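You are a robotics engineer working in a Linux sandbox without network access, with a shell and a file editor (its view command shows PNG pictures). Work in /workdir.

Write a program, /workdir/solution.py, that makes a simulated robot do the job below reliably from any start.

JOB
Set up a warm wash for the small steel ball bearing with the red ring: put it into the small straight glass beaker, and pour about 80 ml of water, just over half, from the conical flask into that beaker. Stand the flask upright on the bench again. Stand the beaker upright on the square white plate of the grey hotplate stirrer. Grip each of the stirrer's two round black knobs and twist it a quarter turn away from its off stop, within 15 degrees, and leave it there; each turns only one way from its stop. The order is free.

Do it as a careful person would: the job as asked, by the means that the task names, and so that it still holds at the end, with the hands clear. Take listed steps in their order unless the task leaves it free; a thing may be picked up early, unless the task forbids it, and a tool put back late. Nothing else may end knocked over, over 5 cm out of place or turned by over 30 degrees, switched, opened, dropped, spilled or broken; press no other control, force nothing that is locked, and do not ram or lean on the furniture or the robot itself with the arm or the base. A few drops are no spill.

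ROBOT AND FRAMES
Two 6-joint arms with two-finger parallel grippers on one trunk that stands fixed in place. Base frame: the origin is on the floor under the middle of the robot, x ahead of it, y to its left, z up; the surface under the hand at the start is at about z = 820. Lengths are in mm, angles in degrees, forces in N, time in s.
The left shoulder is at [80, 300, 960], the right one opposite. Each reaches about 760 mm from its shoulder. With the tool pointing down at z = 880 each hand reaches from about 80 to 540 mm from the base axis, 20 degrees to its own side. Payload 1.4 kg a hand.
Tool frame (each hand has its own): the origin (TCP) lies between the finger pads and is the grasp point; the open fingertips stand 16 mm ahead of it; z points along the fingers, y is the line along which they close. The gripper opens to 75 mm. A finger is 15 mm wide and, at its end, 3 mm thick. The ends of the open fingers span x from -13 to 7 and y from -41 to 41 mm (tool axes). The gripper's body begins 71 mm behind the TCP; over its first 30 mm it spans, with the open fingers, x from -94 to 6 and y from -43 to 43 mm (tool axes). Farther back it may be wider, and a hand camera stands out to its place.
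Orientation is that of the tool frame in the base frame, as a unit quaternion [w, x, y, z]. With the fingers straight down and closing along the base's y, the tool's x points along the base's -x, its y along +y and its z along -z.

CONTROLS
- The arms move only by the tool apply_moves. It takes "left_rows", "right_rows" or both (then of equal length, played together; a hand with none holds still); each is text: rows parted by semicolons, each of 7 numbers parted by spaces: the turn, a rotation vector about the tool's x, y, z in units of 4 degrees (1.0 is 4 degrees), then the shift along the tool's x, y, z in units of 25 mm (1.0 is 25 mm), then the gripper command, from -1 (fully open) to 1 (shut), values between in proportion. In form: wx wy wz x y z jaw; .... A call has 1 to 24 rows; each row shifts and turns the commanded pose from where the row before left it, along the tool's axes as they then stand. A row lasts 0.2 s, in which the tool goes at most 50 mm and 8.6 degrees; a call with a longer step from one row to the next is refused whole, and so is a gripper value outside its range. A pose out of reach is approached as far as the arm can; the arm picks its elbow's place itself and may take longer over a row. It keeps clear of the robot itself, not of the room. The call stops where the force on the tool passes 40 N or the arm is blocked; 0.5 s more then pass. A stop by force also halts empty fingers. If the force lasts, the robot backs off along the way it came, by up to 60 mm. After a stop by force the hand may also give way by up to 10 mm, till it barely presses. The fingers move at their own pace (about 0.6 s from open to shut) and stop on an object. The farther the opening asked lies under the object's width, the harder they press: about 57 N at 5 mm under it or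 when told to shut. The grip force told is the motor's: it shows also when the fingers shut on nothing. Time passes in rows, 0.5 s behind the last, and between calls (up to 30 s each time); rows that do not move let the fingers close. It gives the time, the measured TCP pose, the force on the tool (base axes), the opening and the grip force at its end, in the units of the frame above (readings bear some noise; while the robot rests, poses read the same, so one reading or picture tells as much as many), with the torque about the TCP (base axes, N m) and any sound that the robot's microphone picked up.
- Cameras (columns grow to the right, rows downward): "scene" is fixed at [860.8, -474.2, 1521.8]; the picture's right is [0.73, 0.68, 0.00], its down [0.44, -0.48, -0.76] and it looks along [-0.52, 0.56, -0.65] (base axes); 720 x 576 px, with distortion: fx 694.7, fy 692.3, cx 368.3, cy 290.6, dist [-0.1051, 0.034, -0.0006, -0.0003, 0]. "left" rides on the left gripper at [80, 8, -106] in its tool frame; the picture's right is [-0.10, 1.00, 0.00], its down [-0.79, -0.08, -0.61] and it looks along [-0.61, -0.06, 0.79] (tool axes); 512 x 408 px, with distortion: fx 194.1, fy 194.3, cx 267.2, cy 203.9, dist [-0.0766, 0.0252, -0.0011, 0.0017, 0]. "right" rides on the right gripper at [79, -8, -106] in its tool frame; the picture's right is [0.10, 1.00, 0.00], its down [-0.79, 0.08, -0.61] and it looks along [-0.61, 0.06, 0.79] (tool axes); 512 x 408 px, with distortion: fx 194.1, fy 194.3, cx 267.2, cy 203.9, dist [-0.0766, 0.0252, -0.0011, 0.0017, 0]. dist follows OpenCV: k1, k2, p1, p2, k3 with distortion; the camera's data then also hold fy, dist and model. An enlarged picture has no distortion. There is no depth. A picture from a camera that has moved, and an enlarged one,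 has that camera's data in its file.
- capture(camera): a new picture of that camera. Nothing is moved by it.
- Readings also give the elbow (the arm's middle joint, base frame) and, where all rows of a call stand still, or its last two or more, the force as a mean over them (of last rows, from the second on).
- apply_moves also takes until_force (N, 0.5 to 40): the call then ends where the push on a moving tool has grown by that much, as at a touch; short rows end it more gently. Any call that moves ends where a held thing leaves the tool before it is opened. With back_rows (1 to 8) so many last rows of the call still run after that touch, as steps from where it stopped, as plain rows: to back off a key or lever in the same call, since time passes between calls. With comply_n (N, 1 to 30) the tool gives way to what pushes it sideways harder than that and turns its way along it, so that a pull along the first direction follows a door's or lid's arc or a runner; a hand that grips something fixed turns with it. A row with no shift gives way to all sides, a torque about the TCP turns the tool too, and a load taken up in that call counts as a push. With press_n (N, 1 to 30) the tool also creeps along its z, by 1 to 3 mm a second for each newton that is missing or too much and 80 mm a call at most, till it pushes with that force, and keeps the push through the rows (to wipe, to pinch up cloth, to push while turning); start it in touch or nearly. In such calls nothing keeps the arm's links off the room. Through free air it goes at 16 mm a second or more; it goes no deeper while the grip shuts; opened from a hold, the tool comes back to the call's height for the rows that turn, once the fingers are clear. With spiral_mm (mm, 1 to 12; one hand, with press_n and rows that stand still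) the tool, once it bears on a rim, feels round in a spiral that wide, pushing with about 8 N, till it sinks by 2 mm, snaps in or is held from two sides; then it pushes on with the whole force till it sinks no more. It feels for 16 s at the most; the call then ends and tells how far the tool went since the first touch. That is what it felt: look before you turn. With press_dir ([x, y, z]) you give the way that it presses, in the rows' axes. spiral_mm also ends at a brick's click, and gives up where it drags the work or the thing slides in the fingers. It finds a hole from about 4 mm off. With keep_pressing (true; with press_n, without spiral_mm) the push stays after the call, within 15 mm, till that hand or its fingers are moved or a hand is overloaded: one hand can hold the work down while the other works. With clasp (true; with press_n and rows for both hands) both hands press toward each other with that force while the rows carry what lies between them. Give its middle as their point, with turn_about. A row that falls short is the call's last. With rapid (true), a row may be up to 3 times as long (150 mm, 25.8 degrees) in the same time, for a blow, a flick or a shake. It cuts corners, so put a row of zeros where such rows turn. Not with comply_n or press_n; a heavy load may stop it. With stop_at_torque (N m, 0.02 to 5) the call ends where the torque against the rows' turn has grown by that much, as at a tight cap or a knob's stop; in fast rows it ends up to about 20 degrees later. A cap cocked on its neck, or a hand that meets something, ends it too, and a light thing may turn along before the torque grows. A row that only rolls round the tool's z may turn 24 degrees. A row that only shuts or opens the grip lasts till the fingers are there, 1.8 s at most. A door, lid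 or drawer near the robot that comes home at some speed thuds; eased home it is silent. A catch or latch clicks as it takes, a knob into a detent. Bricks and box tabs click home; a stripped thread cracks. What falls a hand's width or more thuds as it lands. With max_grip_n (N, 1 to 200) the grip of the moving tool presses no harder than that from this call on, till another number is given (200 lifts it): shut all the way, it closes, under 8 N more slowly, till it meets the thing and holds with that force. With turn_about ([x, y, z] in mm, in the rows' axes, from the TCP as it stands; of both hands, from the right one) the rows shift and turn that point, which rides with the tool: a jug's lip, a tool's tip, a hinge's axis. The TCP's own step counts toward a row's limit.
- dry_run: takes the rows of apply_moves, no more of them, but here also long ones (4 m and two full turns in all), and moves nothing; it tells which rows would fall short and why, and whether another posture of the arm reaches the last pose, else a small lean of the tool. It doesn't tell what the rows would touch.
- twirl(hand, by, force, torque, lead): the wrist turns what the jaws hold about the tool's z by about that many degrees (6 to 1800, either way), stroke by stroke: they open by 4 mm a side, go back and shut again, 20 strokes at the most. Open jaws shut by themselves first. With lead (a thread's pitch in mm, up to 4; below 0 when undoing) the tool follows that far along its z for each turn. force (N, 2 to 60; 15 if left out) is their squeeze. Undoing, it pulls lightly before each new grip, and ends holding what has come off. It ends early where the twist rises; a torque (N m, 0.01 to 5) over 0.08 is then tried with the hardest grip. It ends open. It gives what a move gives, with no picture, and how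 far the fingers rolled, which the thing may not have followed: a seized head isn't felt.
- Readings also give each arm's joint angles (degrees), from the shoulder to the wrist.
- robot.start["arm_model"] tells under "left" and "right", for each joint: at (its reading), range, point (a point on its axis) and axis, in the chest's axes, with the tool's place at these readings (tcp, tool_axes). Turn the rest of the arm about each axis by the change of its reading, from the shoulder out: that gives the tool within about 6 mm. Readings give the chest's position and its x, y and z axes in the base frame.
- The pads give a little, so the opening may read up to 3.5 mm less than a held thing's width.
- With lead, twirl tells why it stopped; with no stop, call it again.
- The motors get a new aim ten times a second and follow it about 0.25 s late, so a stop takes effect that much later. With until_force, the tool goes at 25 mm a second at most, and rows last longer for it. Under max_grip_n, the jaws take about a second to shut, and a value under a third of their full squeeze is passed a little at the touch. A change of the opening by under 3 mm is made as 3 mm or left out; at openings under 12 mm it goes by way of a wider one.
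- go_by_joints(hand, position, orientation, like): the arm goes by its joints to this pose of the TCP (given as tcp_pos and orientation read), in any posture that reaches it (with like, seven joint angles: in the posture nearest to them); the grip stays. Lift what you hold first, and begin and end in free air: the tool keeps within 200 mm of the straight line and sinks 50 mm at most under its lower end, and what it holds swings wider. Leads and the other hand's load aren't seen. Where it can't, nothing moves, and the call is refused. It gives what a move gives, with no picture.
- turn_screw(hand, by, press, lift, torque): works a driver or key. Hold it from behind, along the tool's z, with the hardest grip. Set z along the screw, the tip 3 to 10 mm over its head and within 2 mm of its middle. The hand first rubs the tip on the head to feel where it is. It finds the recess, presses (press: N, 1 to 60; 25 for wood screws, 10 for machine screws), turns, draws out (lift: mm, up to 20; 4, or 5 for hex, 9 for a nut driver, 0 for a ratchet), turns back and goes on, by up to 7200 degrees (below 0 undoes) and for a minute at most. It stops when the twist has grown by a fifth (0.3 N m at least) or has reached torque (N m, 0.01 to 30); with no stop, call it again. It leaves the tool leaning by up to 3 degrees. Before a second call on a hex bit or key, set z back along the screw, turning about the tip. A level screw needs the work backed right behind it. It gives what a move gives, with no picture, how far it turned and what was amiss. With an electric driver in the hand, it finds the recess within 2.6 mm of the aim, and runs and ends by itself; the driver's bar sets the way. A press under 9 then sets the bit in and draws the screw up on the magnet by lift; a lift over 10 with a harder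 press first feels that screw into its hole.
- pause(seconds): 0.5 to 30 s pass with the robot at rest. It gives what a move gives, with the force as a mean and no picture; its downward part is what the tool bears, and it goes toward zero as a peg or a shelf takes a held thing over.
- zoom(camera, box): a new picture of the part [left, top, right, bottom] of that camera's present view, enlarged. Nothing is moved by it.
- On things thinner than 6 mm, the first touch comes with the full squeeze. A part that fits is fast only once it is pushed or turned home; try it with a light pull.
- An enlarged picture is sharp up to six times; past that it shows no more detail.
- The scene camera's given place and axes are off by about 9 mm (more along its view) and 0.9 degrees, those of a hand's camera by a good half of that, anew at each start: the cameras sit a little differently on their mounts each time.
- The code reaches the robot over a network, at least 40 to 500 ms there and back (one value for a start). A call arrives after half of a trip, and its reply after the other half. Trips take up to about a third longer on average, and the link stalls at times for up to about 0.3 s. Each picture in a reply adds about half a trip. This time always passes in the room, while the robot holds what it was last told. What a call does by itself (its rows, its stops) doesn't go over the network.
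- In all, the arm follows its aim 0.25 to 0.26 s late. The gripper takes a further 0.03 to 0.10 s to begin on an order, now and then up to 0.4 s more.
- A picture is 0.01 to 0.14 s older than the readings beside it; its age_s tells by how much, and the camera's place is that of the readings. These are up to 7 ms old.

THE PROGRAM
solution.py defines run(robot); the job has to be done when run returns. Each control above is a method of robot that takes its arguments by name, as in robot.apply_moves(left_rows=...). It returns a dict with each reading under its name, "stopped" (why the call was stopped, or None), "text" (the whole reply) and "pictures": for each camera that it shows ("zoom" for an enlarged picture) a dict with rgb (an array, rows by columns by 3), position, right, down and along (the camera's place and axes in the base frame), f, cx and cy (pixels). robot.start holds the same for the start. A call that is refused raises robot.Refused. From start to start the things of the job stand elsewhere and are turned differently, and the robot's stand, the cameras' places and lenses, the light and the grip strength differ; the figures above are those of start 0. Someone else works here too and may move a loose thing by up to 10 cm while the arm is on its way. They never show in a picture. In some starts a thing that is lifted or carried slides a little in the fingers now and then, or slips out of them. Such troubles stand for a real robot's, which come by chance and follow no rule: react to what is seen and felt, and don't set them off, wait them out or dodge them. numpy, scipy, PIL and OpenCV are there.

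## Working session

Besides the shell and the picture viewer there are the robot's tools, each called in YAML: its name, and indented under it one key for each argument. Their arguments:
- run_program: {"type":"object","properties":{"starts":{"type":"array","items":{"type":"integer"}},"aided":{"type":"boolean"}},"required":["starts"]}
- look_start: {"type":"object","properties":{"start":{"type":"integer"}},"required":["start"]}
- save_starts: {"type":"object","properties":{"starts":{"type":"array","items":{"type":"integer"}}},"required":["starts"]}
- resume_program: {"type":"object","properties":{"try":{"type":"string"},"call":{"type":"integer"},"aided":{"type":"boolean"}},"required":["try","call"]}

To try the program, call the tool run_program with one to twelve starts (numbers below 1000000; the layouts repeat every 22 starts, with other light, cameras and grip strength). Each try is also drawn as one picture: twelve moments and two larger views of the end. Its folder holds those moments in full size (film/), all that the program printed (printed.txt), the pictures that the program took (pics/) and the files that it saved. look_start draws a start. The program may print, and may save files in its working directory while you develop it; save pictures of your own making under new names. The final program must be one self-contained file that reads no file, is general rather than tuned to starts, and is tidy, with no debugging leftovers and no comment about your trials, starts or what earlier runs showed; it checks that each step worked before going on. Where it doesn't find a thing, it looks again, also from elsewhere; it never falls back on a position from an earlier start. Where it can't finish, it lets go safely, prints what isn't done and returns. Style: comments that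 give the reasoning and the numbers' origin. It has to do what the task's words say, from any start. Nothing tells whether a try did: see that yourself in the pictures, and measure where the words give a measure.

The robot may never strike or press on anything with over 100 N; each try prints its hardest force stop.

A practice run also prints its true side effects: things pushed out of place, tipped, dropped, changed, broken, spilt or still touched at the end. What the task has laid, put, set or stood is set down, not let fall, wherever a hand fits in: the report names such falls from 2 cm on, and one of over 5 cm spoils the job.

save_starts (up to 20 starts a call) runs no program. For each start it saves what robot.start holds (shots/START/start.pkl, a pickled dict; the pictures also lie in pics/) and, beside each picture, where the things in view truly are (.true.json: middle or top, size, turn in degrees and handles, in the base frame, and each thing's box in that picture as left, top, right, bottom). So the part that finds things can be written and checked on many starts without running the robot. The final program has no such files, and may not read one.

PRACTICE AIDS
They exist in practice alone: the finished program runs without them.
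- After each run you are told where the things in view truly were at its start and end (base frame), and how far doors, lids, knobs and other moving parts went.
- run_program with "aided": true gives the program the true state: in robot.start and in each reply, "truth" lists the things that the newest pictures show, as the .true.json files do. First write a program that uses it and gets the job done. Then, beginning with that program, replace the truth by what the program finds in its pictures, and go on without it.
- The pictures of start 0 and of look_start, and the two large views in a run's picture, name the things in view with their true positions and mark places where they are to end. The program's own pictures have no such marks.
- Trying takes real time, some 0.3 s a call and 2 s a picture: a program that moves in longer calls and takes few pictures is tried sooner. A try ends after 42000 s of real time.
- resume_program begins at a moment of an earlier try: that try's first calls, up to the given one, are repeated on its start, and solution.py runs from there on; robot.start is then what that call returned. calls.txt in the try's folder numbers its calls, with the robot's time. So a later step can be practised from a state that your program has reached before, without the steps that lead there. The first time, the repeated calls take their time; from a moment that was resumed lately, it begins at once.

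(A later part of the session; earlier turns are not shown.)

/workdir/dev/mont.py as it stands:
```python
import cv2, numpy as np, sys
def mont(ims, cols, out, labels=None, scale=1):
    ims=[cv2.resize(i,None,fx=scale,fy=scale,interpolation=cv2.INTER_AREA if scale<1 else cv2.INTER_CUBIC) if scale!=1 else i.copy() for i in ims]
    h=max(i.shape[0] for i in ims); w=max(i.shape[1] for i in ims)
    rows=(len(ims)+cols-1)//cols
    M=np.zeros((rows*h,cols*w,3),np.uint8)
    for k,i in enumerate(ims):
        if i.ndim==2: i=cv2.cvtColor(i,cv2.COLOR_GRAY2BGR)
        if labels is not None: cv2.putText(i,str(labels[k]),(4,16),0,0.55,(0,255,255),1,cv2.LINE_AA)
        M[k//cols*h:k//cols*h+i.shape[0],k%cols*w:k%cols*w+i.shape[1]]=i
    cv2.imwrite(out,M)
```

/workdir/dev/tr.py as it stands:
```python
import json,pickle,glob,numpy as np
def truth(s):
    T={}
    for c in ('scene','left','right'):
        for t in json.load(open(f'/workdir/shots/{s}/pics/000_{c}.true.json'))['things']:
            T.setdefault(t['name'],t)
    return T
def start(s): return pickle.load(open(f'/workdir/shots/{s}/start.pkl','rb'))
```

```bash
cd /workdir/dev && cat src/65_plan.py src/70_hands.py
```

```text
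# ---------------------------------------------------------------- keeping clear

class Planner:
    """Knows how much room an arm has, and finds it a way."""

    AMPLE = 25.0  # mm of room beyond which nothing is gained

    def __init__(self, arms, eyes):
        self.arms, self.eyes = arms, eyes

    def room(self, arm, poses, ignore=(), width=None, load=None, hold=None):
        """For each pose, the mm between the arm with its load and everything else."""
        load, hold = (load, hold) if load else (arm.load, arm.hold)
        balls = np.array([arm.balls(T, width) for T in poses])
        # Fingers and load are meant to come near the bench.
        over_bench = (balls[..., 2] - balls[..., 3])[:, 2 * len(FINGER_BALLS):].min(1) - self.eyes.bench
        if load:
            skins = np.array([apply(T @ hold, load.skin()) for T in poses])
            balls = np.concatenate([balls, np.pad(skins, [(0, 0), (0, 0), (0, 1)])], 1)
        points = balls[..., :3].reshape(-1, 3)
        other = next(other for other in self.arms.values() if other is not arm).balls()
        gaps = [(cdist(points, other[:, :3]) - other[:, 3]).min(1)]
        gaps += [shape.distance(apply(inv(self.eyes.place(shape)), points))
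                 for shape in self.eyes.keys if shape is not load and shape not in ignore]
        return np.minimum((np.min(gaps, 0).reshape(len(poses), -1) - balls[..., 3]).min(1), over_bench + 10)

    def merit(self, arm, poses, ignore=(), **held):
        """Room and joint margin along the poses as one number; below 0 they are not to be used."""
        margin = arm.margin(*poses)
        if margin < 4:
            return -np.inf
        room = self.room(arm, poses, ignore, **held).min()
        return min(room, self.AMPLE) + min(margin, 14) / 2 if room > 3 else -np.inf

    @staticmethod
    def raised(arm, T, height):
        """The pose higher up; the wrist can't point as steeply there, so without glass it eases."""
        for ease in [0] if arm.load in (Beaker, Flask) or not height else range(0, 45, 5):
            higher = pose(rot(ease * unit(np.cross(T[:3, 2], UP))) @ T[:3, :3], T[:3, 3] + height * UP)
            if arm.margin(higher) > 6:
                break
        return higher

    def travel(self, arm, goal, ignore=()):
        """Go to the goal by the lowest way that has room, bowing towards the robot if need be."""
        start, ways = arm.pose, []
        ends, least = self.room(arm, [start, goal], ignore), min(3.5, arm.margin(start, goal)) - 0.5
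        lifts = (0, 50, 100, 160)
        for rise, fall, bow in sorted(itertools.product(lifts, lifts, (0, 45, 90)), key=lambda way: way @ np.r_[1, 1, 0.5]):
            first, last = self.raised(arm, start, rise), self.raised(arm, goal, fall)
            vias = [first] + [shift([-bow, 0, 0]) @ blend(first, last, share) for share in (0.2, 0.8)] + [last, goal]
            path = np.array(steps([start] + vias, 15, 6))
            if arm.margin(*path) < least:
                continue
            room = self.room(arm, path, ignore)
            wanted = [end + 0.2 * norm((path - T)[:, :3, 3], axis=1) - 3 for end, T in zip(ends, (start, goal))]
            if room.min() > min(5, ends.min() - 2):
                ways.append(((np.minimum(np.min(wanted, 0), self.AMPLE) - room).max(), vias))
                if ways[-1][0] <= 0:
                    break
        if not ways:
            raise NoRoom(f"the {arm.side} arm finds no clear way")
        mm, deg = (16, 4) if arm.load in (Beaker, Flask) else (32, 7.5)
        arm.move(*min(ways, key=lambda way: way[0])[1], mm=mm, deg=deg)

    def home(self, arm):
        """Above the glassware at the bench's front edge, with the camera on the bench."""
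        return pose(attitude(-15 * SIDES[arm.side], 45), [300, 300 * SIDES[arm.side], self.eyes.bench + 220])

    def park(self):
        for arm in self.arms.values():
            if norm(untwist(inv(arm.pose) @ self.home(arm))) > 20:
                self.travel(arm, self.home(arm))

    def viewpoint(self, arm, target, turn, roll):
        """A pose above the glassware from which the hand's camera has the target in its free view."""
        bearing = azimuth(target - arm_base(arm.side))
        for distance, pitch in grid(np.arange(320, 700, 30), [50, 42, 34]):
            R = attitude(bearing + turn, pitch, roll)
            T = pose(R, target - R @ (HAND_CAMERA + distance * unit([-0.2, 0, 1])))
            balls = arm.balls(T)[:len(hand_balls(OPEN))]
            if arm.margin(T) > 6 and min(balls[:, 2] - balls[:, 3]) > self.eyes.bench + Flask.height + 35:
                return T
        return self.home(arm)


def worth(options):
    """The highest merit among options, each of which begins with its merit."""
    return max((option[0] for option in options), default=-np.inf)


def best(options, trouble):
    """The rest of the option with the highest merit."""
    merit, *rest = max(options, key=lambda option: option[0], default=[-np.inf])
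    if merit == -np.inf:
        raise NoRoom(trouble)
    return rest


# ---------------------------------------------------------------- taking and setting down

class Hands:
    """Finds loose things, takes them and sets them down."""

    def __init__(self, arms, eyes, planner):
        self.arms, self.eyes, self.planner = arms, eyes, planner

    def look_around(self, targets, look):
        """Repeat a look until it gives something, with the free hands aimed at each target in turn."""
        found = look()
        for (target, turn), arm in itertools.product(targets, self.arms.values()):
            if not found and not arm.load:
                with contextlib.suppress(NoRoom):
                    self.planner.travel(arm, self.planner.viewpoint(arm, target, turn, 0))
                    found = look()
                self.planner.travel(arm, self.planner.home(arm))
        return found

    def locate(self, shape):
        """Look where the thing was last seen, then all over the bench; tells how far it has moved."""
        eyes = self.eyes
        last = [eyes.spot(shape)] if shape in eyes.keys else []
        targets = [(spot, turn) for spot in last for turn in (0, 20)]
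        targets += [(np.array([480, y, eyes.bench]), 0) for y in (0, -350, 350)]
        if not self.look_around(targets, lambda: last and eyes.look(shape) or eyes.sweep(shape)):
            raise Trouble(f"the {shape.name} is not to be seen")
        return norm(eyes.spot(shape) - last[0]) if last else 0.0

    @staticmethod
    def grasp(shape, yaw, pitch):
        """The tool's pose on a thing that stands at the origin, and the way back from it."""
        R = attitude(yaw, pitch)
        if shape is Bearing:  # the last 10 mm of the pads hold it, their corner 2 mm off the bench
            return pose(R, np.r_[-10 * R[:2, 2], 2 - R[2] @ [7, 0, 16]]), 30 * UP
        # No lower than leaves the camera, which hangs under the hand, 10 mm over the bench.
        return pose(R, max(shape.grip_z, 10 - R[2] @ [100, 0, -100]) * UP - 3 * heading(yaw)), -62 * heading(yaw)

    def usual_hold(self, shape, pitch):
        return inv(self.grasp(shape, 0, pitch)[0])

    def grasps(self, shape, arm, pitch):
        """Options (merit, arm, yaw, pitch) to take the thing where it stands."""
        spot = self.eyes.spot(shape)
        ahead = azimuth(spot - arm_base(arm.side))
        for turn in span(72, 12):
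            grasp, back = self.grasp(shape, ahead + turn, pitch)
            poses = [shift(spot + way) @ grasp for way in (0 * UP, back / 2, back, 30 * UP)]
            merit = self.planner.merit(arm, poses, [shape], width=shape.opening)
            yield merit - (abs(turn) + abs(ahead)) / 10, arm, ahead + turn, pitch

    def take(self, shape, contents=0.0, use=lambda arm, hold: 0.0):
        """Grip and lift a thing with so many grams in it; use tells what a hold is worth afterwards."""
        eyes, planner, options = self.eyes, self.planner, []
        self.locate(shape)
        for arm, (pitch, cost) in itertools.product(self.arms.values(), shape.pitches.items()):
            merit, *way = max(self.grasps(shape, arm, pitch), key=lambda option: option[0])
            if merit > -np.inf:
                options.append((merit + use(arm, self.usual_hold(shape, pitch)) - cost, *way))
        arm, yaw, pitch = best(options, f"no hand has room to take the {shape.name} and use it")
        grasp, back = self.grasp(shape, yaw, pitch)
        arm.opening = shape.opening
        # Things may be moved while the arm is on its way, so all are looked at again from close by.
        planner.travel(arm, planner.raised(arm, shift(eyes.spot(shape) + back) @ grasp, 70))
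        eyes.review(but=shape)
        eyes.confirm(shape)
        if planner.room(arm, [shift(eyes.spot(shape) + way) @ grasp for way in (0 * UP, back)], [shape]).min() < 0:
            raise Trouble(f"something has come in the way of the {shape.name}")
        planner.travel(arm, shift(eyes.spot(shape) + back) @ grasp)
        eyes.confirm(shape, arm)
        arm.back = back @ grasp[:3, :3]
        if shape is Beaker:  # 2.5 mm to spare on each side: line up just before the pads pass it
            arm.move(shift(eyes.spot(shape) + 0.6 * back) @ grasp, mm=12)
            eyes.confirm(shape, arm)
            arm.settle(shift(eyes.spot(shape) + 0.6 * back) @ grasp, 1.0)
        goal = shift(eyes.spot(shape)) @ grasp
        arm.move(goal, mm=10)
        arm.settle(goal, 2.0, 2)
        arm.jaws(0)
        if abs(arm.width - shape.grip) > 7:  # the pads give by up to 3.5 mm
            raise Trouble(f"the hand has missed the {shape.name}")
        arm.load, arm.hold = shape, inv(arm.pose) @ shift(eyes.spot(shape))
        arm.hold[1, 3] -= apply(arm.hold, grasp[2, 3] * UP)[1]  # the pads have centred it
        arm.grams = shape.grams + contents
        arm.move(shift(25 * UP) @ goal, mm=8)
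        return arm

    @staticmethod
    def upright(hold, spot, yaw):
        """The tool's pose that stands its load on the spot, with the fingers heading towards yaw."""
        tool = inv(hold)
        return pose(rot([0, 0, yaw + 90 - azimuth(tool[:3, 1])]), spot) @ tool

    def free_spots(self, shape, room):
        """Spots on the bench, those first that have this room around them and lie near the thing's own.

        None is nearer to the bench's front edge than a thing has been seen to stand.
        """
        eyes, own = self.eyes, np.r_[self.eyes.spot(shape)[:2], self.eyes.bench]
        spots = own + grid(span(140, 20), span(400, 20), [0])
        spots = spots[spots[:, 0] > min(eyes.spot(other)[0] for other in eyes.keys) - 1]
        gaps = np.min([other.distance(apply(inv(eyes.place(other)), spots + 8 * UP))
                       for other in eyes.keys if other is not shape], 0) - shape.radius
        return spots[np.argsort(norm(spots - own, axis=1) + 10 * np.maximum(room - gaps, 0))]

    def set_down(self, arm, spots):
        """Stand the load on the first of the spots where the arm has room for it."""
        shape, options = arm.load, []
        for spot in spots[:40]:
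            for turn in span(72, 12):
                yaw = azimuth(spot - arm_base(arm.side)) + turn
                T = self.upright(arm.hold, spot + 12 * UP, yaw)
                merit = self.planner.merit(arm, [T, T @ shift(arm.back)], width=shape.opening)
                options.append((merit - abs(turn) / 10, spot, yaw))
            if max(option[0] for option in options) > -np.inf:
                break
        spot, yaw = best(options, f"there is no room to set the {shape.name} down")
        self.planner.travel(arm, self.upright(arm.hold, spot + 25 * UP, yaw))
        if shape is not Bearing:  # it may have slid in the fingers
            self.eyes.sight_load(arm)
        goal = self.upright(arm.hold, spot, yaw)
        arm.move(shift(8 * UP) @ goal, mm=6, deg=2)
        arm.settle(shift(8 * UP) @ goal, 3.0, 2)
        arm.move(goal, mm=4)
        arm.grams = 0.0  # the soft arm now sinks until the surface bears the load
        arm.move(shift(-2 * UP) @ goal, mm=4)
        self.eyes.assume(shape, np.r_[(arm.pose @ arm.hold)[:2, 3], spot[2]])
        arm.let_go(shape.opening)

    def free(self):
        """Set down whatever is held, draw the fingers back and park both arms."""
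        for arm in self.arms.values():
            if arm.load:
                self.set_down(arm, self.free_spots(arm.load, 50))
            elif arm.back is not None:
                arm.let_go(OPEN)
        self.planner.park()
```

```bash
cd /workdir/dev && cat src/80_job.py; cat dbg.py e11.py; cat g.sh tl.py show.py
```

```text
# ---------------------------------------------------------------- the job

class Job:
    WATER = 80.0  # ml, as asked
    LEEWAY = 7.0  # ml: 2 mm of level in the beaker, twice what the gauge errs by
    QUARTER = 90.0
    KNOB_LEEWAY = 7.0  # half of the 15 degrees allowed; the rest is for the reading

    def __init__(self, robot):
        self.robot, self.survey = robot, Survey()
        self.arms = {side: Arm(robot, side, self.survey) for side in SIDES}
        self.eyes = Eyes(robot, self.arms, self.survey)
        self.planner = Planner(self.arms, self.eyes)
        self.hands = Hands(self.arms, self.eyes, self.planner)
        self.supply, self.poured = None, 0.0  # ml in the flask at first, and in the beaker now
        self.tilt_error = 0.0  # degrees by which the flask has proved to tilt further than reckoned
        self.bearing_in = False

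    # ------------------------------------------------------------ getting to know the bench

    def get_ready(self):
        """Straight up out of the glassware first, as nothing is known of it yet."""
        for arm in self.arms.values():
            seen = self.eyes.sight_fingers(arm.side)
            arm.move(pose(attitude(0, 80), np.r_[arm.pose[:2, 3], self.eyes.bench + 182]), self.planner.home(arm))
            if not seen:
                self.eyes.sight_fingers(arm.side)

    def first_sight_of_stirrer(self):
        """A white square in the scene picture counts when a hand's camera sees the stirrer there too."""
        eyes = self.eyes
        for candidate in eyes.plate_candidates():
            matches = [eyes.sight_stirrer(side, candidate.pose, 10) for side in SIDES]
            matches = [match for match in matches if match.score > Stirrer.sure]
            if matches:
                eyes.assume(Stirrer, np.r_[candidate.pose[:2, 3], eyes.bench], rotvec(candidate.pose)[2])
                for match in matches + [eyes.sight_stirrer("scene", candidate.pose, 1)]:
                    self.survey.note(match, eyes.keys[Stirrer], 0.4, 0.005)
                self.survey.solve(4)
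                return True
        return False

    def survey_bench(self):
        eyes = self.eyes
        targets = [(np.array([650, y, eyes.bench + Stirrer.height]), 0) for y in (0, -250, 250)]
        if not self.hands.look_around(targets, self.first_sight_of_stirrer):
            raise Trouble("the stirrer is not to be seen")
        # Views with the wrist rolled either way tell the joints' errors from those of the camera's mount.
        for arm in self.arms.values():
            for turn, roll in ((-15, 55), (15, -55)):
                arm.move(self.planner.viewpoint(arm, apply(eyes.place(Stirrer), [-70, 0, 80]), turn, roll))
                match = eyes.sight_stirrer(arm.side, eyes.place(Stirrer), 8)
                if match.score > Stirrer.sure:
                    self.survey.note(match, eyes.keys[Stirrer], 0.4, 0.005)
                    self.survey.solve()
            arm.move(self.planner.home(arm))
        pictures = [eyes.capture(camera) for camera in Eyes.CAMERAS]
        missing = [shape for shape in (Bearing, Flask, Beaker, Jug) if not eyes.sweep(shape, pictures)]
        for shape in missing:
            if shape is not Jug:
                with contextlib.suppress(Trouble):  # the step that needs it will tell
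                    self.hands.locate(shape)

    # ------------------------------------------------------------ the water

    def gauge_supply(self):
        """80 ml are just over half of it, so it is sought within 50 ml of 155."""
        amounts = np.arange(105.0, 205.0)
        votes = self.eyes.water_line(Flask, amounts)
        if votes.max() > Eyes.CLEAR_LINE:
            self.supply = amounts[np.argmax(votes)]
        return self.supply

    def gauge_poured(self):
        """The beaker's level tells it; the flask's has to agree within 10 ml, if it can be seen."""
        amounts = np.arange(15.0, self.supply - 10)
        in_beaker = self.eyes.water_line(Beaker, amounts + self.bearing_in * Bearing.ml)
        in_flask = maximum_filter1d(self.eyes.water_line(Flask, self.supply - amounts), 21)
        likeliest = np.argmax(in_beaker + in_flask - 0.1 * ((amounts - self.poured) / 30) ** 2)
        if in_beaker[likeliest] < Eyes.CLEAR_LINE:
            return False
        # By Flask.outflow a degree more of tilt pours some 6 ml more.
        self.tilt_error += np.clip((amounts[likeliest] - self.poured) / 6, -2, 2)
        self.poured = amounts[likeliest]
        return True

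    def pouring(self, hold, yaw, aside, height, tilt):
        """The tool's pose with the flask tilted; the lip comes over the beaker before water runs.

        It ends 12 mm short of the middle, as the stream carries on by up to 35 mm, and sinks as
        the neck levels out, which keeps the neck height mm over the rim.
        """
        towards, tilts = heading(yaw + aside), [0, 60, 76, 90]
        lip = (self.eyes.spot(Beaker) + (Beaker.height + height + np.interp(tilt, tilts, [70, 16, 6, 0])) * UP
               - np.interp(tilt, tilts, [85, 20, 12, 12]) * towards)
        standing = self.hands.upright(hold, -Flask.height * UP - Flask.neck * towards, yaw)
        return pose(rot(tilt * np.cross(UP, towards)), lip) @ standing

    def pours(self, arm, hold):
        """Options (merit, yaw, aside, height) to pour; the lower the lip, the fewer drops fly."""
        beaker = self.eyes.spot(Beaker)
        for turn, aside in grid(span(60, 15), [-90, -70, -50, 50, 70, 90]):
            yaw = azimuth(beaker - arm_base(arm.side)) + turn
            for height in (10, 18, 26, 36):
                poses = [self.pouring(hold, yaw, aside, height, tilt) for tilt in (0, 20, 40, 60, 76, 98)]
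                merit = self.planner.merit(arm, poses, [Beaker], width=Flask.grip, load=Flask, hold=hold)
                if merit > -np.inf:
                    balls = np.vstack([arm.balls(T, Flask.grip) for T in poses])
                    if min(Beaker.distance(balls[:, :3] - beaker) - balls[:, 3]) > 10:
                        yield merit - abs(turn) / 10 - height / 2, yaw, aside, height
                        break

    def stroke(self, amount):
        """The tilts, one for each row of a call, that pour this amount.

        A trickle scatters drops from the lip, so the water goes in one steady stream: 2.2 s down,
        1.6 s still, 1 s back. Within one call the network can't stretch these times.
        """
        water = self.supply - self.poured
        brink = next(tilt for tilt in range(62, 100) if Flask.head(water, tilt + 4) > 0)
        strokes = [np.interp(np.arange(25), [0, 11, 19, 24], [brink, peak, peak, brink - 2])
                   for peak in np.arange(brink + 4, 100, 0.25)]
        return min(strokes, key=lambda tilts: abs(Flask.outflow(water, tilts) - amount)) - self.tilt_error

    def bring_to_beaker(self, arm, options, first_pose):
        """Carry the load up to the beaker, following it if it is moved; gives the option taken."""
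        for _ in range(3):
            plan = best(options(arm, arm.hold), f"there is no room to bring the {arm.load.name} over the beaker")
            self.planner.travel(arm, first_pose(*plan))
            if self.hands.locate(Beaker) < Eyes.MOVED:
                return plan
        raise Trouble("the beaker keeps being moved")

    def pour(self, amount):
        arm = self.hands.take(Flask, self.supply - self.poured, lambda *held: worth(self.pours(*held)))
        self.eyes.sight_load(arm)
        plan = self.bring_to_beaker(arm, self.pours, lambda *plan: self.pouring(arm.hold, *plan, 0))
        tilts = self.stroke(amount)

        def tilted(tilt):
            return self.pouring(arm.hold, *plan, tilt)
        try:
            arm.move(*map(tilted, range(0, 51, 10)), mm=14, deg=4)
            self.eyes.sight_load(arm)
            arm.move(*map(tilted, (50, 60, tilts[0])), mm=10, deg=2.5)
            arm.settle(tilted(tilts[0]), 3.0, 2)
            self.poured += amount
            arm.play(arm.lead(map(tilted, tilts[1:])))
            arm.grams -= amount
        finally:  # whatever happened, the flask leaves the beaker the way it came
            tilt = np.degrees(np.arccos((arm.pose @ arm.hold)[2, 2]))
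            arm.move(*map(tilted, np.linspace(min(tilt, 60), 0, 7)), mm=14, deg=4)
        self.hands.set_down(arm, self.flask_spots())

    def fill_beaker(self):
        eyes, hands = self.eyes, self.hands
        for _ in range(4):
            hands.free()
            hands.locate(Beaker)
            if not self.supply:
                hands.locate(Flask)
                if not hands.look_around([(eyes.spot(Flask), turn) for turn in (0, 20)], self.gauge_supply):
                    raise Trouble("the water in the flask is not to be seen")
            if self.poured:
                if not hands.look_around([(eyes.spot(Beaker), turn) for turn in (0, 20)], self.gauge_poured):
                    raise Trouble("the water in the beaker is not to be seen")
            if self.poured >= self.WATER - self.LEEWAY:
                return print(f"The beaker holds {self.poured:.0f} ml of water.")
            self.pour(self.WATER - self.poured)
        raise Trouble("too little water has come out")

    def flask_spots(self):
        """Free spots near the flask's own, outside the lane in which a hand swings round the knobs."""
        spots = self.hands.free_spots(Flask, 90)
        return spots[abs(apply(inv(self.eyes.place(Stirrer)), spots)[:, 1]) > 240]

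    def stand_flask(self):
        """It is found only if it stands upright; it is moved only if it is in the way of the knobs."""
        self.hands.locate(Flask)
        if any(worth(self.knob_grips(index, [Beaker, Bearing])) == -np.inf for index in (0, 1)):
            self.hands.set_down(self.hands.take(Flask, self.WATER), self.flask_spots())
            self.hands.free()
            self.hands.locate(Flask)

    # ------------------------------------------------------------ the bearing

    def releases(self, arm, hold):
        """Options (merit, pose) to hold the bearing flat in the mouth of a beaker at the origin.

        The fingers are wedges: with the bearing 14 mm in, they still have room to open. From there
        it sinks into the water, which is why that is poured first.
        """
        spot = self.eyes.spot(Beaker)
        for turn in span(60, 15):
            T = self.hands.upright(hold, (Beaker.height - 14) * UP, azimuth(spot - arm_base(arm.side)) + turn)
            poses = [shift(spot + height * UP) @ T for height in (0, 40)]
            yield self.planner.merit(arm, poses, [Beaker], width=Bearing.grip) - abs(turn) / 10, T

    def drop_bearing(self):
        eyes = self.eyes
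        arm = self.hands.take(Bearing, 0.0, lambda *held: worth(self.releases(*held)))
        release, = self.bring_to_beaker(arm, self.releases, lambda T: shift(eyes.spot(Beaker) + 40 * UP) @ T)
        goal = shift(eyes.spot(Beaker)) @ release
        arm.move(shift(22 * UP) @ goal, mm=8)
        arm.settle(shift(22 * UP) @ goal)
        arm.back = 40 * UP @ goal[:3, :3]
        arm.move(goal, mm=6)
        arm.let_go(Bearing.grip + 4)

    def put_bearing_in(self):
        eyes, hands = self.eyes, self.hands
        hands.locate(Beaker)
        if not eyes.red_in_beaker():
            self.drop_bearing()
            hands.free()
            hands.locate(Beaker)
            if not hands.look_around([(eyes.spot(Beaker), 0)], eyes.red_in_beaker):
                raise Trouble("the bearing is not to be seen in the beaker")
        self.bearing_in = True
        eyes.keys.pop(Bearing, None)

    # ------------------------------------------------------------ the beaker

    def take_beaker(self, *use):
        return self.hands.take(Beaker, self.poured + self.bearing_in * Bearing.grams, *use)

    def make_room(self):
        """Stand the beaker where the tilted flask has room all round it."""
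        self.hands.set_down(self.take_beaker(), self.hands.free_spots(Beaker, Flask.height))

    def plate_spots(self, arm, hold):
        """The spots that the arm reaches with the whole foot on the plate, from its middle outwards."""
        middle = self.eyes.spot(Stirrer) + Stirrer.height * UP
        yaw = azimuth(middle - arm_base(arm.side))
        spots = [middle - short * heading(yaw) for short in range(0, 50, 2)]
        return [spot for spot in spots if arm.margin(self.hands.upright(hold, spot + 25 * UP, yaw)) > 8]

    def beaker_is_on(self):
        self.hands.locate(Beaker)
        spot = apply(inv(self.eyes.place(Stirrer)), self.eyes.spot(Beaker))
        return abs(spot[:2]).max() < Stirrer.radius - Beaker.radius

    def put_beaker_on(self):
        def use(arm, hold):
            spots = self.plate_spots(arm, hold)
            return -norm((spots[0] - self.eyes.spot(Stirrer))[:2]) ** 2 / 60 if spots else -np.inf
        if not self.beaker_is_on():
            arm = self.take_beaker(use)
            self.hands.set_down(arm, self.plate_spots(arm, arm.hold))
            self.hands.free()
            if not self.beaker_is_on():
                raise Trouble("the beaker does not stand on the plate")

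    # ------------------------------------------------------------ the knobs

    @staticmethod
    def on_knob(place, lean, roll, off=0.0):
        """The tool's pose with its tips round the skirt, 4 mm off the panel, rolled clockwise from level.

        It leans within the plane of the pads, so that the camera under the hand clears the bench.
        """
        R = rot([0, 180 + lean, 0])
        return place @ twist([0, 0, -roll, 0, 0, off]) @ pose(R, [3, 0, 4] - R @ [-6, 0, 16])

    def knob_grips(self, index, ignore=()):
        """Options (merit, arm, lean, first roll) to make the quarter turn."""
        place = self.eyes.place(Stirrer) @ Stirrer.knobs[index]
        for arm, lean, first in itertools.product(self.arms.values(), (20, 26, 32), (-60, -45, -30)):
            poses = [self.on_knob(place, lean, first + turn, off) for turn, off in grid([0, 30, 60, 93], [0, 55])]
            yield self.planner.merit(arm, poses, [Stirrer, *ignore], width=Knob.opening) - lean / 5, arm, lean, first

    def turn_knob(self, index):
        """Both knobs have their scales clockwise from the stop, at which the pointer stands upright."""
        self.eyes.review()
        arm, lean, first = best(self.knob_grips(index), "no hand has room at the knob")
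        place = self.eyes.place(Stirrer) @ Stirrer.knobs[index]
        arm.opening = Knob.opening
        self.planner.travel(arm, self.on_knob(place, lean, first, 55))
        for _ in range(4):
            turned, place = self.eyes.pointer(place, arm)
            if abs(turned - self.QUARTER) < self.KNOB_LEEWAY:
                return
            missing = np.clip(self.QUARTER - turned, -self.QUARTER, self.QUARTER)
            rolls = first + self.QUARTER / 2 + np.linspace(-0.5, 0.5, 16) * missing
            grip, before = self.on_knob(place, lean, rolls[0]), self.on_knob(place, lean, rolls[0], 55)
            arm.back = (inv(grip) @ before)[:3, 3]
            arm.move(before, grip, mm=10)
            arm.settle(grip, 2.0, 2)
            arm.jaws(0)
            if abs(arm.width - 2 * Knob.radius) < 8:
                arm.move(*[self.on_knob(place, lean, roll) for roll in rolls], deg=6)
            arm.let_go(Knob.opening)
        raise Trouble("the knob does not follow the hand")

    # ------------------------------------------------------------ the whole

    def attempt(self, step, *arguments, tries=4):
        """Each step begins with free hands, looks what is left to do and ends by checking its work."""
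        for _ in range(tries):
            try:
                self.hands.free()
                step(*arguments)
                return True
            except (Trouble, self.robot.Refused) as trouble:
                print(f"Trouble: {trouble}.")
        return False

    def do(self):
        """Gives for each part of the job whether it is done."""
        self.get_ready()
        if not self.attempt(self.survey_bench):
            return {"the whole job": False}
        water, bearing = self.attempt(self.fill_beaker), self.attempt(self.put_bearing_in)
        if not (water and bearing) and self.attempt(self.make_room):
            water = water or self.attempt(self.fill_beaker)
            bearing = bearing or self.attempt(self.put_bearing_in)
        return {"about 80 ml of water in the beaker": water and self.poured < self.WATER + 2 * self.LEEWAY,
                "the bearing in the beaker": bearing,
                "the beaker on the plate": self.attempt(self.put_beaker_on),
                "the flask upright on the bench": self.attempt(self.stand_flask),
                "the quarter turn of the left knob": self.attempt(self.turn_knob, 0),
                "the quarter turn of the right knob": self.attempt(self.turn_knob, 1),
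                "the hands empty and clear": self.attempt(self.hands.free)}


def run(robot):
    undone = [part for part, done in Job(robot).do().items() if not done]
    print("Not done: " + "; ".join(undone) + "." if undone else "The job is done.")

# ======================================================== development layer
import pickle, time, os, traceback
np.set_printoptions(precision=1, suppress=True, linewidth=200)
NM={Bearing:'bearing',Beaker:'water beaker',Flask:'conical flask',Jug:'measuring jug',Stirrer:'plate'}
TRUTH={}
class Rec:
    def __init__(s,robot,replay=None):
        s.r=robot; s.Refused=getattr(robot,'Refused',ValueError); s.log=[]; s.replay=replay or []; s.t=0
        s.start=s.replay[0][2] if s.replay else robot.start
        s.log.append(('start',{},s.pack(s.start))); s.start=s.unpack(s.start); s.see(s.start)
    def pack(s,r):
        r=dict(r); r['pictures']={k:dict(p,rgb=cv2.imencode('.png',p['rgb'])[1] if p['rgb'].ndim==3 else p['rgb']) for k,p in r.get('pictures',{}).items()}; return r
    def unpack(s,r):
        r=dict(r); r['pictures']={k:dict(p,rgb=cv2.imdecode(p['rgb'],1) if p['rgb'].ndim<3 else p['rgb']) for k,p in r.get('pictures',{}).items()}; return r
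    def see(s,r):
        s.t=r.get('t',s.t)
        for t in r.get('truth') or []: TRUTH[t['name']]=t
    def __getattr__(s,name):
        def call(**kw):
            n=len(s.log)
            if n<len(s.replay):
                assert s.replay[n][0]==name,(n,name,s.replay[n][0]); r=s.unpack(s.replay[n][2])
            else: r=getattr(s.r,name)(**kw)
            s.log.append((name,kw,s.pack(r))); s.see(r)
            if r.get('stopped'): P('STOPPED',r['stopped'])
            if 'sound' in r: P('SOUND',r['sound'])
            return r
        return call
REC=None; MOVES=[]; EXTRA=[]
DBG=open('dbg.txt','w')
T0=time.time()
def P(*a): print(f'[{len(REC.log)-1} {REC.t:.0f}s {(time.time()-T0)/60:.1f}m]',*a,flush=True,file=DBG)
def tspot(shape):
    t=TRUTH.get(NM[shape])
    if not t: return np.full(3,np.nan)
    return np.r_[t['top'][:2],820] if shape is Stirrer else np.r_[t['centre'][:2],t['foot_top_z'][0]]
def after(cls,name):
    def deco(f):
        old=getattr(cls,name)
        def new(s,*a,**k):
            r=old(s,*a,**k); f(s,r,*a,**k); return r
        setattr(cls,name,new)
    return deco
@after(Eyes,'sight')
def _(s,r,shape,near,*a,**k): P(' sight',shape.name,near,[(m.picture.camera[0],round(float(m.score),2),round(float(m.seen),2),(m.pose[:3,3]-near).round(1).tolist()) for m in r])
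@after(Eyes,'look')
def _(s,r,shape,*a,**k):
    if r: P(' look',shape.name,s.spot(shape),'err',s.spot(shape)-tspot(shape))
@after(Eyes,'sight_stirrer')
def _(s,r,camera,place,doubt): P(' stirrer',camera,round(r.score,2),round(r.seen,2),untwist(inv(place)@r.pose))
@after(Eyes,'sight_fingers')
def _(s,r,side): P(' fingers',side,r,s.survey.values[side+' camera'])
_play=Arm.play
def play(s,aims,**k):
    a0=s.aim; r=_play(s,aims,**k)
    MOVES.append((s.side,[joints(s.side,T) for T in [a0,*aims]],joints(s.side,s.read_pose),r,s.load and s.load.name,s.force)); return r
Arm.play=play
MISS=[]
@after(Arm,'move')
def _(s,r,*poses,**k): MISS.append(round(float(norm(s.pose[:3,3]-poses[-1][:3,3])),1))
def tt(shape):
    t=TRUTH.get(NM[shape],{}); return '<'+' '.join(str(round(x)) for x in t.get('centre',[]))+f" t{t.get('tilt')}>"
@after(Eyes,'water_line')
def _(s,r,v,am): P('line',v.name,[(round(float(a[0])),round(float(np.interp(a[0],am,r)),2)) for a in peaks(r,am[:,None],12,2)])
@after(Job,'gauge_poured')
def _(s,r): P('POURED',r,s.poured,'of',s.supply,'tilt err',s.tilt_error)
@after(Job,'stroke')
def _(s,r,a): P('stroke',a,r[0],r.max())
@after(Job,'bring_to_beaker')
def _(s,r,arm,*a): P('brought',arm.side,r if len(r)==3 else '',tt(arm.load),tt(Beaker))
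@after(Eyes,'red_in_beaker')
def _(s,r): P('red',r)
@after(Eyes,'pointer')
def _(s,r,place,arm): P('pointer',round(r[0],1),SC[-1],untwist(inv(place)@r[1])[3:],[TRUTH.get(f'stirrer plate {n} dial',{}).get('now') for n in ('heat','stir')])
_lg=Arm.let_go
def lg(s,o):
    if s.load: P('let go',s.load.name,tt(s.load),tt(Beaker) if s.load is Bearing else '')
    return _lg(s,o)
Arm.let_go=lg
import builtins
def print(*a,**k):
    builtins.print(*a,**k)
    if 'file' not in k: P('PRINT',*a)
def tilt_of(T): return round(float(np.degrees(np.arccos(T[2,2]))),1)
_sl=Eyes.sight_load
def sl(s,arm):
    h=arm.hold; LM.clear(); r=_sl(s,arm); T=arm.pose@arm.hold; d=lambda m:(round(float(m.score),2),untwist(inv(arm.pose)@m.pose@inv(h)).round(1).tolist())
    P('load',arm.load.name,'CHANGED' if h is not arm.hold else '',*d(LM[0]),*d(max(LM[1:],key=lambda m:m.score)),'mid',apply(T,[0,0,arm.load.height/2]).round(),tilt_of(T),tt(arm.load))
LM=[]
@after(Match,'__init__')
def _(s,r,*a,**k): LM.append(s); del LM[:-30]
Eyes.sight_load=sl
SC=[]; _search=search
def search(*a,**k):
    m=_search(*a,**k); SC.append((m.picture.camera[0],round(float(m.score),2))); return m
@after(Arm,'jaws')
def _(s,r,w,**k): P(' jaws',s.side,w,'->',s.width,'tcp',s.pose[:3,3],'yaw/pitch',round(azimuth(s.pose[:3,2])),round(-np.degrees(np.arcsin(s.pose[2,2]))),'F',s.force)
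@after(Hands,'take')
def _(s,arm,shape,*a): P('took',shape.name,arm.width,apply(arm.pose@arm.hold,[0,0,shape.height/2]),tt(shape),'lag',Arm.MOTORS@(joints(arm.side,arm.aim)-joints(arm.side,arm.read_pose)),'sag',arm.last_sag)
@after(Job,'survey_bench')
def _(s,r): report(s)
def report(job):
    S=job.survey
    P('survey st err',job.eyes.spot(Stirrer)-tspot(Stirrer),job.eyes.spot(Stirrer),'yaw',S.values[job.eyes.keys[Stirrer]][3].round(1),'L',S.values['left'],'R',S.values['right'],'misfit',np.array([norm(S.misfit(x)) for x in S.sightings]))
RESUME=None; main=run
def run(robot):
    global REC
    REC=Rec(robot,pickle.load(open(RESUME[0],'rb'))[0][:RESUME[1]+1] if RESUME else None); t=time.process_time()
    try: main(REC)
    except Exception: print(traceback.format_exc())
    P('cpu',round(time.process_time()-t),'miss',np.percentile(MISS,[50,90,100]))
    if robot is not None: pickle.dump((REC.log,MOVES,EXTRA),open('log.pkl','wb'))
@after(Eyes,'sight_load')
def _(s,r,arm):
    G=arm.pose@arm.hold; sh=arm.load
    if tilt_of(G)>30:
        for c in s.CAMERAS:
            if c!=arm.side and s.in_view(c,apply(G,sh.skin()))>.6:
                p=s.zoom(c,apply(G,sh.skin()),30,sh.scale); m=search(p,sh,inv(p.pose)@shifts(grid(*[span(9,1.5)]*3))@G,[1,1,.1,4,4,4],1.3,3); P('ext',c,round(m.score,2),apply(m.pose,72*UP).round(),tilt_of(m.pose))
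_pl=Arm.play
def pl(s,aims):
    _pl(s,aims)
    if s.load is Flask and tilt_of(s.pose@s.hold)>55: P('tilted',len(aims),apply(s.pose@s.hold,72.5*UP).round(),tilt_of(s.pose@s.hold),tt(Flask),tt(Beaker))
Arm.play=pl
@after(Job,'gauge_poured')
def _(s,r): s.eyes.zoom('scene',s.eyes.spot(Beaker)+Beaker.skin(),110,2); P('puddles')
#!/bin/bash
# g.sh run-glob pattern
for d in /workdir/runs/$1; do echo == ${d##*/}; grep -E "\] +($2)" $d/dbg.txt | sed -E 's/ lag .*//; s/^\[([0-9]+) [0-9]+s ([0-9]+)\.[0-9]m\]/\1 \2m/; s/ +/ /g; s/,//g' | cut -c1-${3:-150}; done
from lib import *
log,MV,_=load(sys.argv[1]); k=-1; nm={'b':'bearing','k':'water beaker','f':'conical flask'}[sys.argv[4]]
np.set_printoptions(precision=1)
for n,(c,kw,r) in enumerate(log):
    if c!='apply_moves': continue
    if int(sys.argv[2])<=n<=int(sys.argv[3]):
        s=[x for x in SIDES if x+'_rows' in kw][0]; t={x['name']:x for x in r.get('truth') or []}.get(nm,{})
        w,x,y,z=r[s+'_orientation']; T=pose(Rotation.from_quat([x,y,z,w]).as_matrix(),r[s+'_tcp_pos'])
        print(n,r['t'],s[0],kw[s+'_rows'].count(';')+1,T[:3,3],joints(s,T).round(),r[s+'_width'],r[s+'_finger_force'],r[s+'_wrist_force'],t.get('centre'),t.get('tilt'),r['text'].split('\n')[0][:110] if 'reach' in r['text'] or r['stopped'] or 'ound' in r['text'] else '')
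from lib import *
log=load(sys.argv[1])[0]; w=int(sys.argv[2]); ns=[int(x) for x in sys.argv[3:]]
ns=[max(k for k in range(n+1) if log[k][2]['pictures']) for n in ns]
mont([img(log,n,w) for n in ns],1280//w,'out/a.png',ns)
```

```bash
cd /workdir/dev && ./g.sh '014_start5' 'load|tilted|ext|took|let go|pointer|brought|survey|stirrer|fingers|PRINT|STOPPED|POURED|stroke|jaws' 260; cat lib.py
```

```text
== 014_start5
1 0m fingers left True [0.2 0.2 0. 6. 1.4 6. ]
3 0m fingers right True [ 0. 0. -0.1 1.5 0.8 0.7]
6 0m stirrer left 0.93 0.92 [ -0.9 2.5 1. -11.9 -22.1 -15.2]
7 0m stirrer right 0.8 0.81 [-1.8 -5.2 -1.2 55.4 5.3 19.6]
8 0m stirrer scene 0.99 1.0 [-0.1 0.1 -0.1 -1.4 2.4 1.7]
10 0m stirrer left 0.96 1.0 [ -0.6 -0.2 -0. 0.9 -15.3 3.4]
12 0m stirrer left 0.96 1.0 [ 0. 0.1 0.5 -1.4 1.2 0.4]
15 0m stirrer right 0.87 1.0 [ 0.9 1.6 2.2 -17.8 -2.5 3.9]
17 1m stirrer right 0.95 1.0 [ 0.3 1.3 1. -4.2 -1.2 -7.1]
32 1m survey st err [ 4.8 -0.4 0.1] [765.8 -15.4 820.1] yaw -0.6 L [ 0.3 -0.1 -0.1 2.6 0.9 0. 2.4 3.4 -1.7] R [-0.3 -0.6 0.1 -2.8 0.2 0.4 -2.1 -1.4 0.5] misfit [ 1. 0.5 2.1 11.1 1.2 1.5 0.9 2.1 1.5 0.5 0.7 0.5 0.8 0.8 0.8 1. 0.4 0.6 0.7]
58 2m jaws right 0 -> 51.1 tcp [ 448.8 -123.7 898.1] yaw/pitch 24 25 F [-2.8 -1.5 0.5]
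59 2m took flask 51.1 [ 449.6 -124.5 917.2] <449 -122 916 t1>
60 2m load flask 0.55 [-0.3 -0.5 0.5 1.3 0.8 2.7] 0.55 [-0.2 -1.6 0.4 1.6 1.0 3.2] mid [ 450. -125. 917.] 0.4 <449 -122 916 t1>
64 2m brought right [np.float64(47.39194182500963) np.float64(-50.0) 18] <309 90 925 t1> <413 84 867 t0>
64 2m stroke 80.0 77.0 93.0
66 3m load flask 0.63 [0.3 0.1 -0.6 0.1 0.7 1.5] 0.64 [0.6 -2.4 -1.2 0.6 0.1 3.9] mid [320. 89. 924.] 49.3 <318 90 921 t49>
67 3m ext scene 0.79 [320. 93. 922.] 49.4
68 3m ext left 0.66 [317. 96. 922.] 49.4
69 3m tilted 15 [332. 89. 937.] 76.2 <329 91 935 t76> <413 84 867 t0>
70 4m tilted 1 [332. 89. 939.] 77.1 <329 91 936 t77> <413 84 867 t0>
71 9m tilted 24 [330. 90. 938.] 74.8 <326 89 936 t72> <413 84 867 t0>
75 10m load flask 0.5 [0.0 -1.2 -0.0 3.1 -0.7 1.5] 0.56 [0.4 -3.5 -0.7 6.2 0.1 1.5] mid [ 446. -263. 912.] 1.1 <445 -260 908 t2>
79 10m let go flask <453 -261 895 t4> 
80 10m jaws right 75.0 -> 74.9 tcp [ 450.9 -262.9 904.1] yaw/pitch 5 23 F [-0.5 -0.9 -0.2]
91 11m POURED True 50.0 of 150.0 tilt err -2.0
110 12m jaws right 0 -> 47.9 tcp [ 450.9 -263. 905.4] yaw/pitch 5 23 F [ 0.5 -0.3 -0.2]
111 12m took flask 47.9 [ 445.2 -262.9 905.5] <451 -261 905 t1>
112 12m load flask 0.6 [0.1 0.3 -0.2 -0.8 0.6 4.8] 0.61 [0.2 -2.6 -0.4 -0.1 -0.2 5.9] mid [ 445. -263. 906.] 0.7 <451 -261 905 t1>
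117 12m brought right [np.float64(47.3424587435025) np.float64(-50.0) 18] <309 92 910 t0> <413 84 867 t0>
117 12m stroke 30.0 83.0 94.0
119 12m load flask 0.67 [0.2 0.4 -0.4 -1.8 1.0 5.5] 0.67 [0.2 -0.3 -0.5 -1.7 0.9 6.0] mid [313. 87. 907.] 49.5 <314 92 903 t49>
120 12m ext scene 0.78 [318. 96. 907.] 49.7
121 12m ext left 0.63 [314. 96. 904.] 49.6
122 13m tilted 19 [326. 88. 929.] 82.4 <325 94 925 t81> <413 84 867 t0>
123 14m tilted 3 [326. 88. 930.] 83.2 <325 94 926 t82> <414 84 867 t0>
124 14m tilted 2 [329. 87. 929.] 82.8 <328 93 925 t82> <415 84 867 t0>
125 17m tilted 24 [325. 89. 928.] 81.1 <326 93 924 t80> <415 85 867 t0>
130 18m load flask 0.59 [0.0 -1.5 -0.0 -0.6 0.3 4.5] 0.63 [-0.2 -3.0 0.5 -0.1 -0.3 5.1] mid [ 441. -263. 899.] 0.6 <448 -260 898 t3>
134 19m let go flask <463 -260 893 t0> 
135 19m jaws right 75.0 -> 74.5 tcp [ 457.9 -262.1 909.8] yaw/pitch 5 19 F [0.5 0.3 0.1]
146 19m POURED True 82.0 of 150.0 tilt err -1.6666666666666667
147 19m PRINT The beaker holds 82 ml of water.
166 20m jaws left 0 -> 40.0 tcp [490.2 4.7 838.5] yaw/pitch -12 72 F [ 4.1 -3.1 0.1]
167 20m took bearing 40.0 [492.1 5.2 846.3] <487 2 847 t0>
171 20m brought left <412 88 944 t2> <415 86 867 t0>
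173 20m let go bearing <412 88 905 t2> <415 86 867 t0>
174 20m jaws left 46.0 -> 45.7 tcp [412.9 90.7 919.1] yaw/pitch -32 72 F [-1.1 0.8 0.1]
202 22m jaws right 0 -> 68.0 tcp [412.5 85.2 908.4] yaw/pitch 48 11 F [-0.3 -0.1 0.7]
203 22m took beaker 68.0 [411.4 82.8 887.4] <412 81 885 t1>
206 23m load beaker 0.66 [-0.0 0.7 0.2 -0.8 -0.7 1.2] 0.67 [-0.0 1.3 0.2 -0.9 -0.7 1.4] mid [737. -26. 976.] 0.5 <735 -23 975 t1>
211 23m let go beaker <743 -22 968 t1> 
212 23m jaws right 75.0 -> 74.9 tcp [ 744.1 -22.6 1006.7] yaw/pitch 22 8 F [ 0.4 0.3 -0.2]
228 24m pointer 0.6 ('l' 0.86) [-0.4 0.3 -0.5] [270.0 0.0]
230 24m jaws left 0 -> 32.4 tcp [598.6 34.8 870.9] yaw/pitch -19 18 F [-2.3 0.6 2.2]
232 25m jaws left 50.0 -> 50.0 tcp [597.8 31.7 871.7] yaw/pitch 10 26 F [-3.5 2.8 1.4]
234 25m pointer 89.7 ('l' 0.91) [ 0.3 -2.3 -2.1] [180.4 0.0]
242 25m PRINT Trouble: the knob's pointer is not to be seen.
248 26m PRINT Trouble: the knob's pointer is not to be seen.
254 26m PRINT Trouble: the knob's pointer is not to be seen.
260 27m PRINT Trouble: the knob's pointer is not to be seen.
262 27m PRINT Not done: the quarter turn of the right knob.
import glob,pickle,json,sys,os
for _f in sorted(glob.glob('/workdir/dev/src/*.py')): exec(compile(open(_f).read(),_f,'exec'))
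from mont import mont
import tr
np.set_printoptions(precision=2,suppress=True,linewidth=170)
def draw(p,shape,T,im=None,col=(0,0,255),k=1):
    if im is None: im=cv2.resize(p.rgb[...,::-1],None,fx=k,fy=k,interpolation=cv2.INTER_CUBIC)
    uv=trace(p,shape.outline(inv(T)[:3,3]),T)[0]
    for u in uv: cv2.circle(im,tuple((((u+.5)*k-.5)*16).astype(int).tolist()),12,col,-1,cv2.LINE_AA,4)
    return im
def tune(shape,names,items,freedom,its=6,step=0.3):
    """items: list of [picture,T]; joint fit of shape params by marginalising poses"""
    R=Match.REACH; nud=np.array([twist(0.01*e) for e in np.eye(6)])
    def get(n): return getattr(shape,n)
    for it in range(its):
        H=np.eye(len(names))*1e-2; g=np.zeros(len(names)); sc=[];rms=[]
        for item in items:
            p,T=item; m=Match(p,shape,T,freedom); sc.append(m.score); T=m.T; eye=inv(T)[:3,3]
            o=shape.outline(eye); uv,n,w=trace(p,o,T)
            f=np.maximum(np.einsum('nkc,nc->nk',sample(p.edges(shape.red),uv[:,None]+R[:,None]*n[:,None]),w),0)
            pull=f**2*np.exp(-.5*(R/(3 if it<2 else 1.5))**2); miss=pull@R/(pull.sum(1)+1e-6); tw=np.minimum(pull.max(1),.5)
            J=np.einsum('jnc,nc->nj',trace(p,o,T@nud)[0]-uv,n)/.01; K=[]
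            for nm in names:
                v=get(nm); setattr(shape,nm,v+1e-3); getattr(shape,'update',lambda:0)(); o2=shape.outline(eye); setattr(shape,nm,v); getattr(shape,'update',lambda:0)()
                K.append(((trace(p,o2,T)[0]-uv)*n).sum(1)/1e-3 if len(o2)==len(o) else np.zeros(len(o)))
            K=np.array(K).T; A=np.linalg.inv(J.T@(J*tw[:,None])+np.diag(1/np.square(freedom)))
            W=np.diag(tw)-(J*tw[:,None])@A@(J*tw[:,None]).T; H+=K.T@W@K; g+=K.T@W@miss; rms.append(np.sqrt((tw*miss**2).sum()/tw.sum()))
        d=1.4*np.linalg.solve(H,g)
        for nm,x in zip(names,d): setattr(shape,nm,get(nm)+x)
        getattr(shape,'update',lambda:0)()
        if it in (0,its-2,its-1): print(round(np.mean(sc),3),round(np.mean(rms),3),{n:round(float(get(n)),2) for n in names})
def fk(am,q):
    T=np.eye(4)
    for j in (0,1,3,4,5,6):
        T=T@turn_about(np.array(am['point'][j]),unit(am['axis'][j])*(q[j]-am['at'][j]))
    return shift([0,0,960])@T@pose(np.array(am['tool_axes']).T,am['tcp'])
NM={Bearing:'bearing',Beaker:'water beaker',Flask:'conical flask',Jug:'measuring jug'}
def tpose(T,sh):
    if sh is Stirrer: return shift(np.array(T['plate']['top'])-[0,0,100])
    c=T[NM[sh]]['centre']; return shift([c[0],c[1],820])
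def misses(p,shape,T,wd):
    R=Match.REACH; o=shape.outline(inv(T)[:3,3]); uv,n,w=trace(p,o,T)
    f=np.maximum(np.einsum('nkc,nc->nk',sample(p.edges(shape.red),uv[:,None]+R[:,None]*n[:,None]),w),0)
    pull=f**3*np.exp(-.5*(R/wd)**2); return o,uv,n,pull@R/(pull.sum(1)+1e-6),np.minimum(pull.max(1),.5)
def tune2(params,groups,widths):
    """groups: [W (world in camera), [(picture,shape,pose in world)]]"""
    nud=np.array([twist(0.01*e) for e in np.eye(6)])
    for wd in widths:
        H=np.eye(len(params))*1; g=np.zeros(len(params)); st={}; back=[]
        for G in groups:
            Js=[];Ks=[];ms=[];ts=[]
            for p,sh,P in G[1]:
                T=G[0]@P; o,uv,n,miss,tw=misses(p,sh,T,wd); K=np.zeros((len(o),len(params)))
                for k,(c,nm) in enumerate(params):
                    v=getattr(c,nm); setattr(c,nm,v+1e-3); o2=sh.outline(inv(T)[:3,3]); setattr(c,nm,v)
                    K[:,k]=((trace(p,o2,T)[0]-uv)*n).sum(1)/1e-3
                Js.append(np.einsum('jnc,nc->nj',trace(p,o,nud@T)[0]-uv,n)/.01); Ks.append(K); ms.append(miss); ts.append(tw); st.setdefault(sh.name,[]).append([tw.mean()*2,np.sqrt((tw*miss**2).sum()/(tw.sum()+1e-9))])
            J,K,miss,tw=map(np.concatenate,(Js,Ks,ms,ts)); Jw=J*tw[:,None]; A=np.linalg.inv(J.T@Jw+1e-3*np.eye(6)); B=Jw.T@K
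            H+=K.T@(K*tw[:,None])-B.T@A@B; g+=K.T@(tw*miss)-B.T@A@(Jw.T@miss); back.append((A@Jw.T@miss,A@B))
        d=np.linalg.solve(H,g)
        for G,(a,b) in zip(groups,back): G[0]=twist(1.3*(a-b@d))@G[0]
        for (c,nm),x in zip(params,d): setattr(c,nm,getattr(c,nm)+1.3*x)
    print({k:np.mean(v,0).round(2).tolist() for k,v in st.items()}); print(' '.join(f'{c.__name__[:2]}.{nm}={getattr(c,nm):.2f}' for c,nm in params))
def rays(p,uv):
    K=np.array([[p.f[0],0,p.centre[0]],[0,p.f[1],p.centre[1]],[0,0,1]])
    n=cv2.undistortPointsIter(np.asarray(uv,float).reshape(-1,1,2),K,p.dist,None,None,(3,30,1e-6)).reshape(-1,2)
    return unit(np.c_[n,np.ones(len(n))])
def manhattan(pics,R):
    N=[];L=[]
    for p in pics:
        s=cv2.createLineSegmentDetector().detect(p.grey.astype(np.uint8))[0].reshape(-1,4); l=norm(s[:,:2]-s[:,2:],axis=1); s=s[l>18]; l=l[l>18]
        a,b=rays(p,s[:,:2]),rays(p,s[:,2:]); m=(a+b); m=m[:,:2]/m[:,2:]
        k=~((m[:,1]>-0.2)&(abs(m[:,0])<0.36+np.minimum(0.45,(m[:,1]+0.2))))
        N.append(unit(np.cross(a,b))[k]); L.append(l[k])
    N=np.vstack(N);L=np.concatenate(L)
    for w in (3,2,1.5,1,.7,.5,.4,.4,.4):
        n=N@R.T; ax=abs(n).argmin(1); e=np.degrees(n[np.arange(len(n)),ax]); J=np.cross(n,np.eye(3)[ax]); wt=np.minimum(L,120)**2*np.exp(-.5*(e/w)**2)*(np.sort(abs(n),1)[:,1]>0.05)/50**2/.3**2
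        H=J.T@(J*wt[:,None])+np.eye(3)*.1; R=rot(-np.linalg.solve(H,J.T@(wt*e)))@R
    return R,H
def load(run):
    f=sorted(glob.glob(f'/workdir/runs/{run}/log.pkl'))[-1]; return pickle.load(open(f,'rb'))
def data(log,n):
    p=list(log[n][2]['pictures'].values())[0]; return dict(p,rgb=cv2.imdecode(p['rgb'],1))
def img(log,n,w=None):
    im=data(log,n)['rgb'][...,::-1]
    if log[n][1]['camera']!='scene': im=im[::-1,::-1]
    im=np.ascontiguousarray(im)
    return cv2.resize(im,(w,int(w*im.shape[0]/im.shape[1])),interpolation=cv2.INTER_AREA) if w else im
def plot(xs,ys,w=420,h=200,lo=-.2,hi=1):
    im=np.full((h,w,3),40,np.uint8); X=lambda x:(np.asarray(x)-xs[0])/(xs[-1]-xs[0])*(w-1)
    for x in range(0,int(xs[-1])+1,10 if xs[-1]<100 else 45): cv2.line(im,(int(X(x)),0),(int(X(x)),h),(90,90,90)); cv2.putText(im,str(x),(int(X(x)),h-3),0,.35,(200,200,200))
    for y,c in zip(ys,[(80,80,255),(80,255,80),(255,160,80),(255,255,255)]):
        cv2.polylines(im,[np.c_[X(xs),(hi-np.asarray(y))/(hi-lo)*h].astype(np.int32)],False,c,1,cv2.LINE_AA)
    return im
def logpic(log,n,shape,spot,doubt=50,scale=None):
    d=data(log,n); p=Picture(d); depth=apply(inv(p.pose),spot+[0,0,shape.height/2])[2]; p=Picture(d,shrink=shape.scale*depth/d['f'])
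    m=search(p,shape,shifts(grid(span(doubt,1.5),span(doubt,1.5),[0]))@inv(p.pose)@shift(spot),[5,5,.1,20,20,20],1.5,6)
    return m,Picture(d,shrink=(scale or shape.scale)*depth/d['f'])
```

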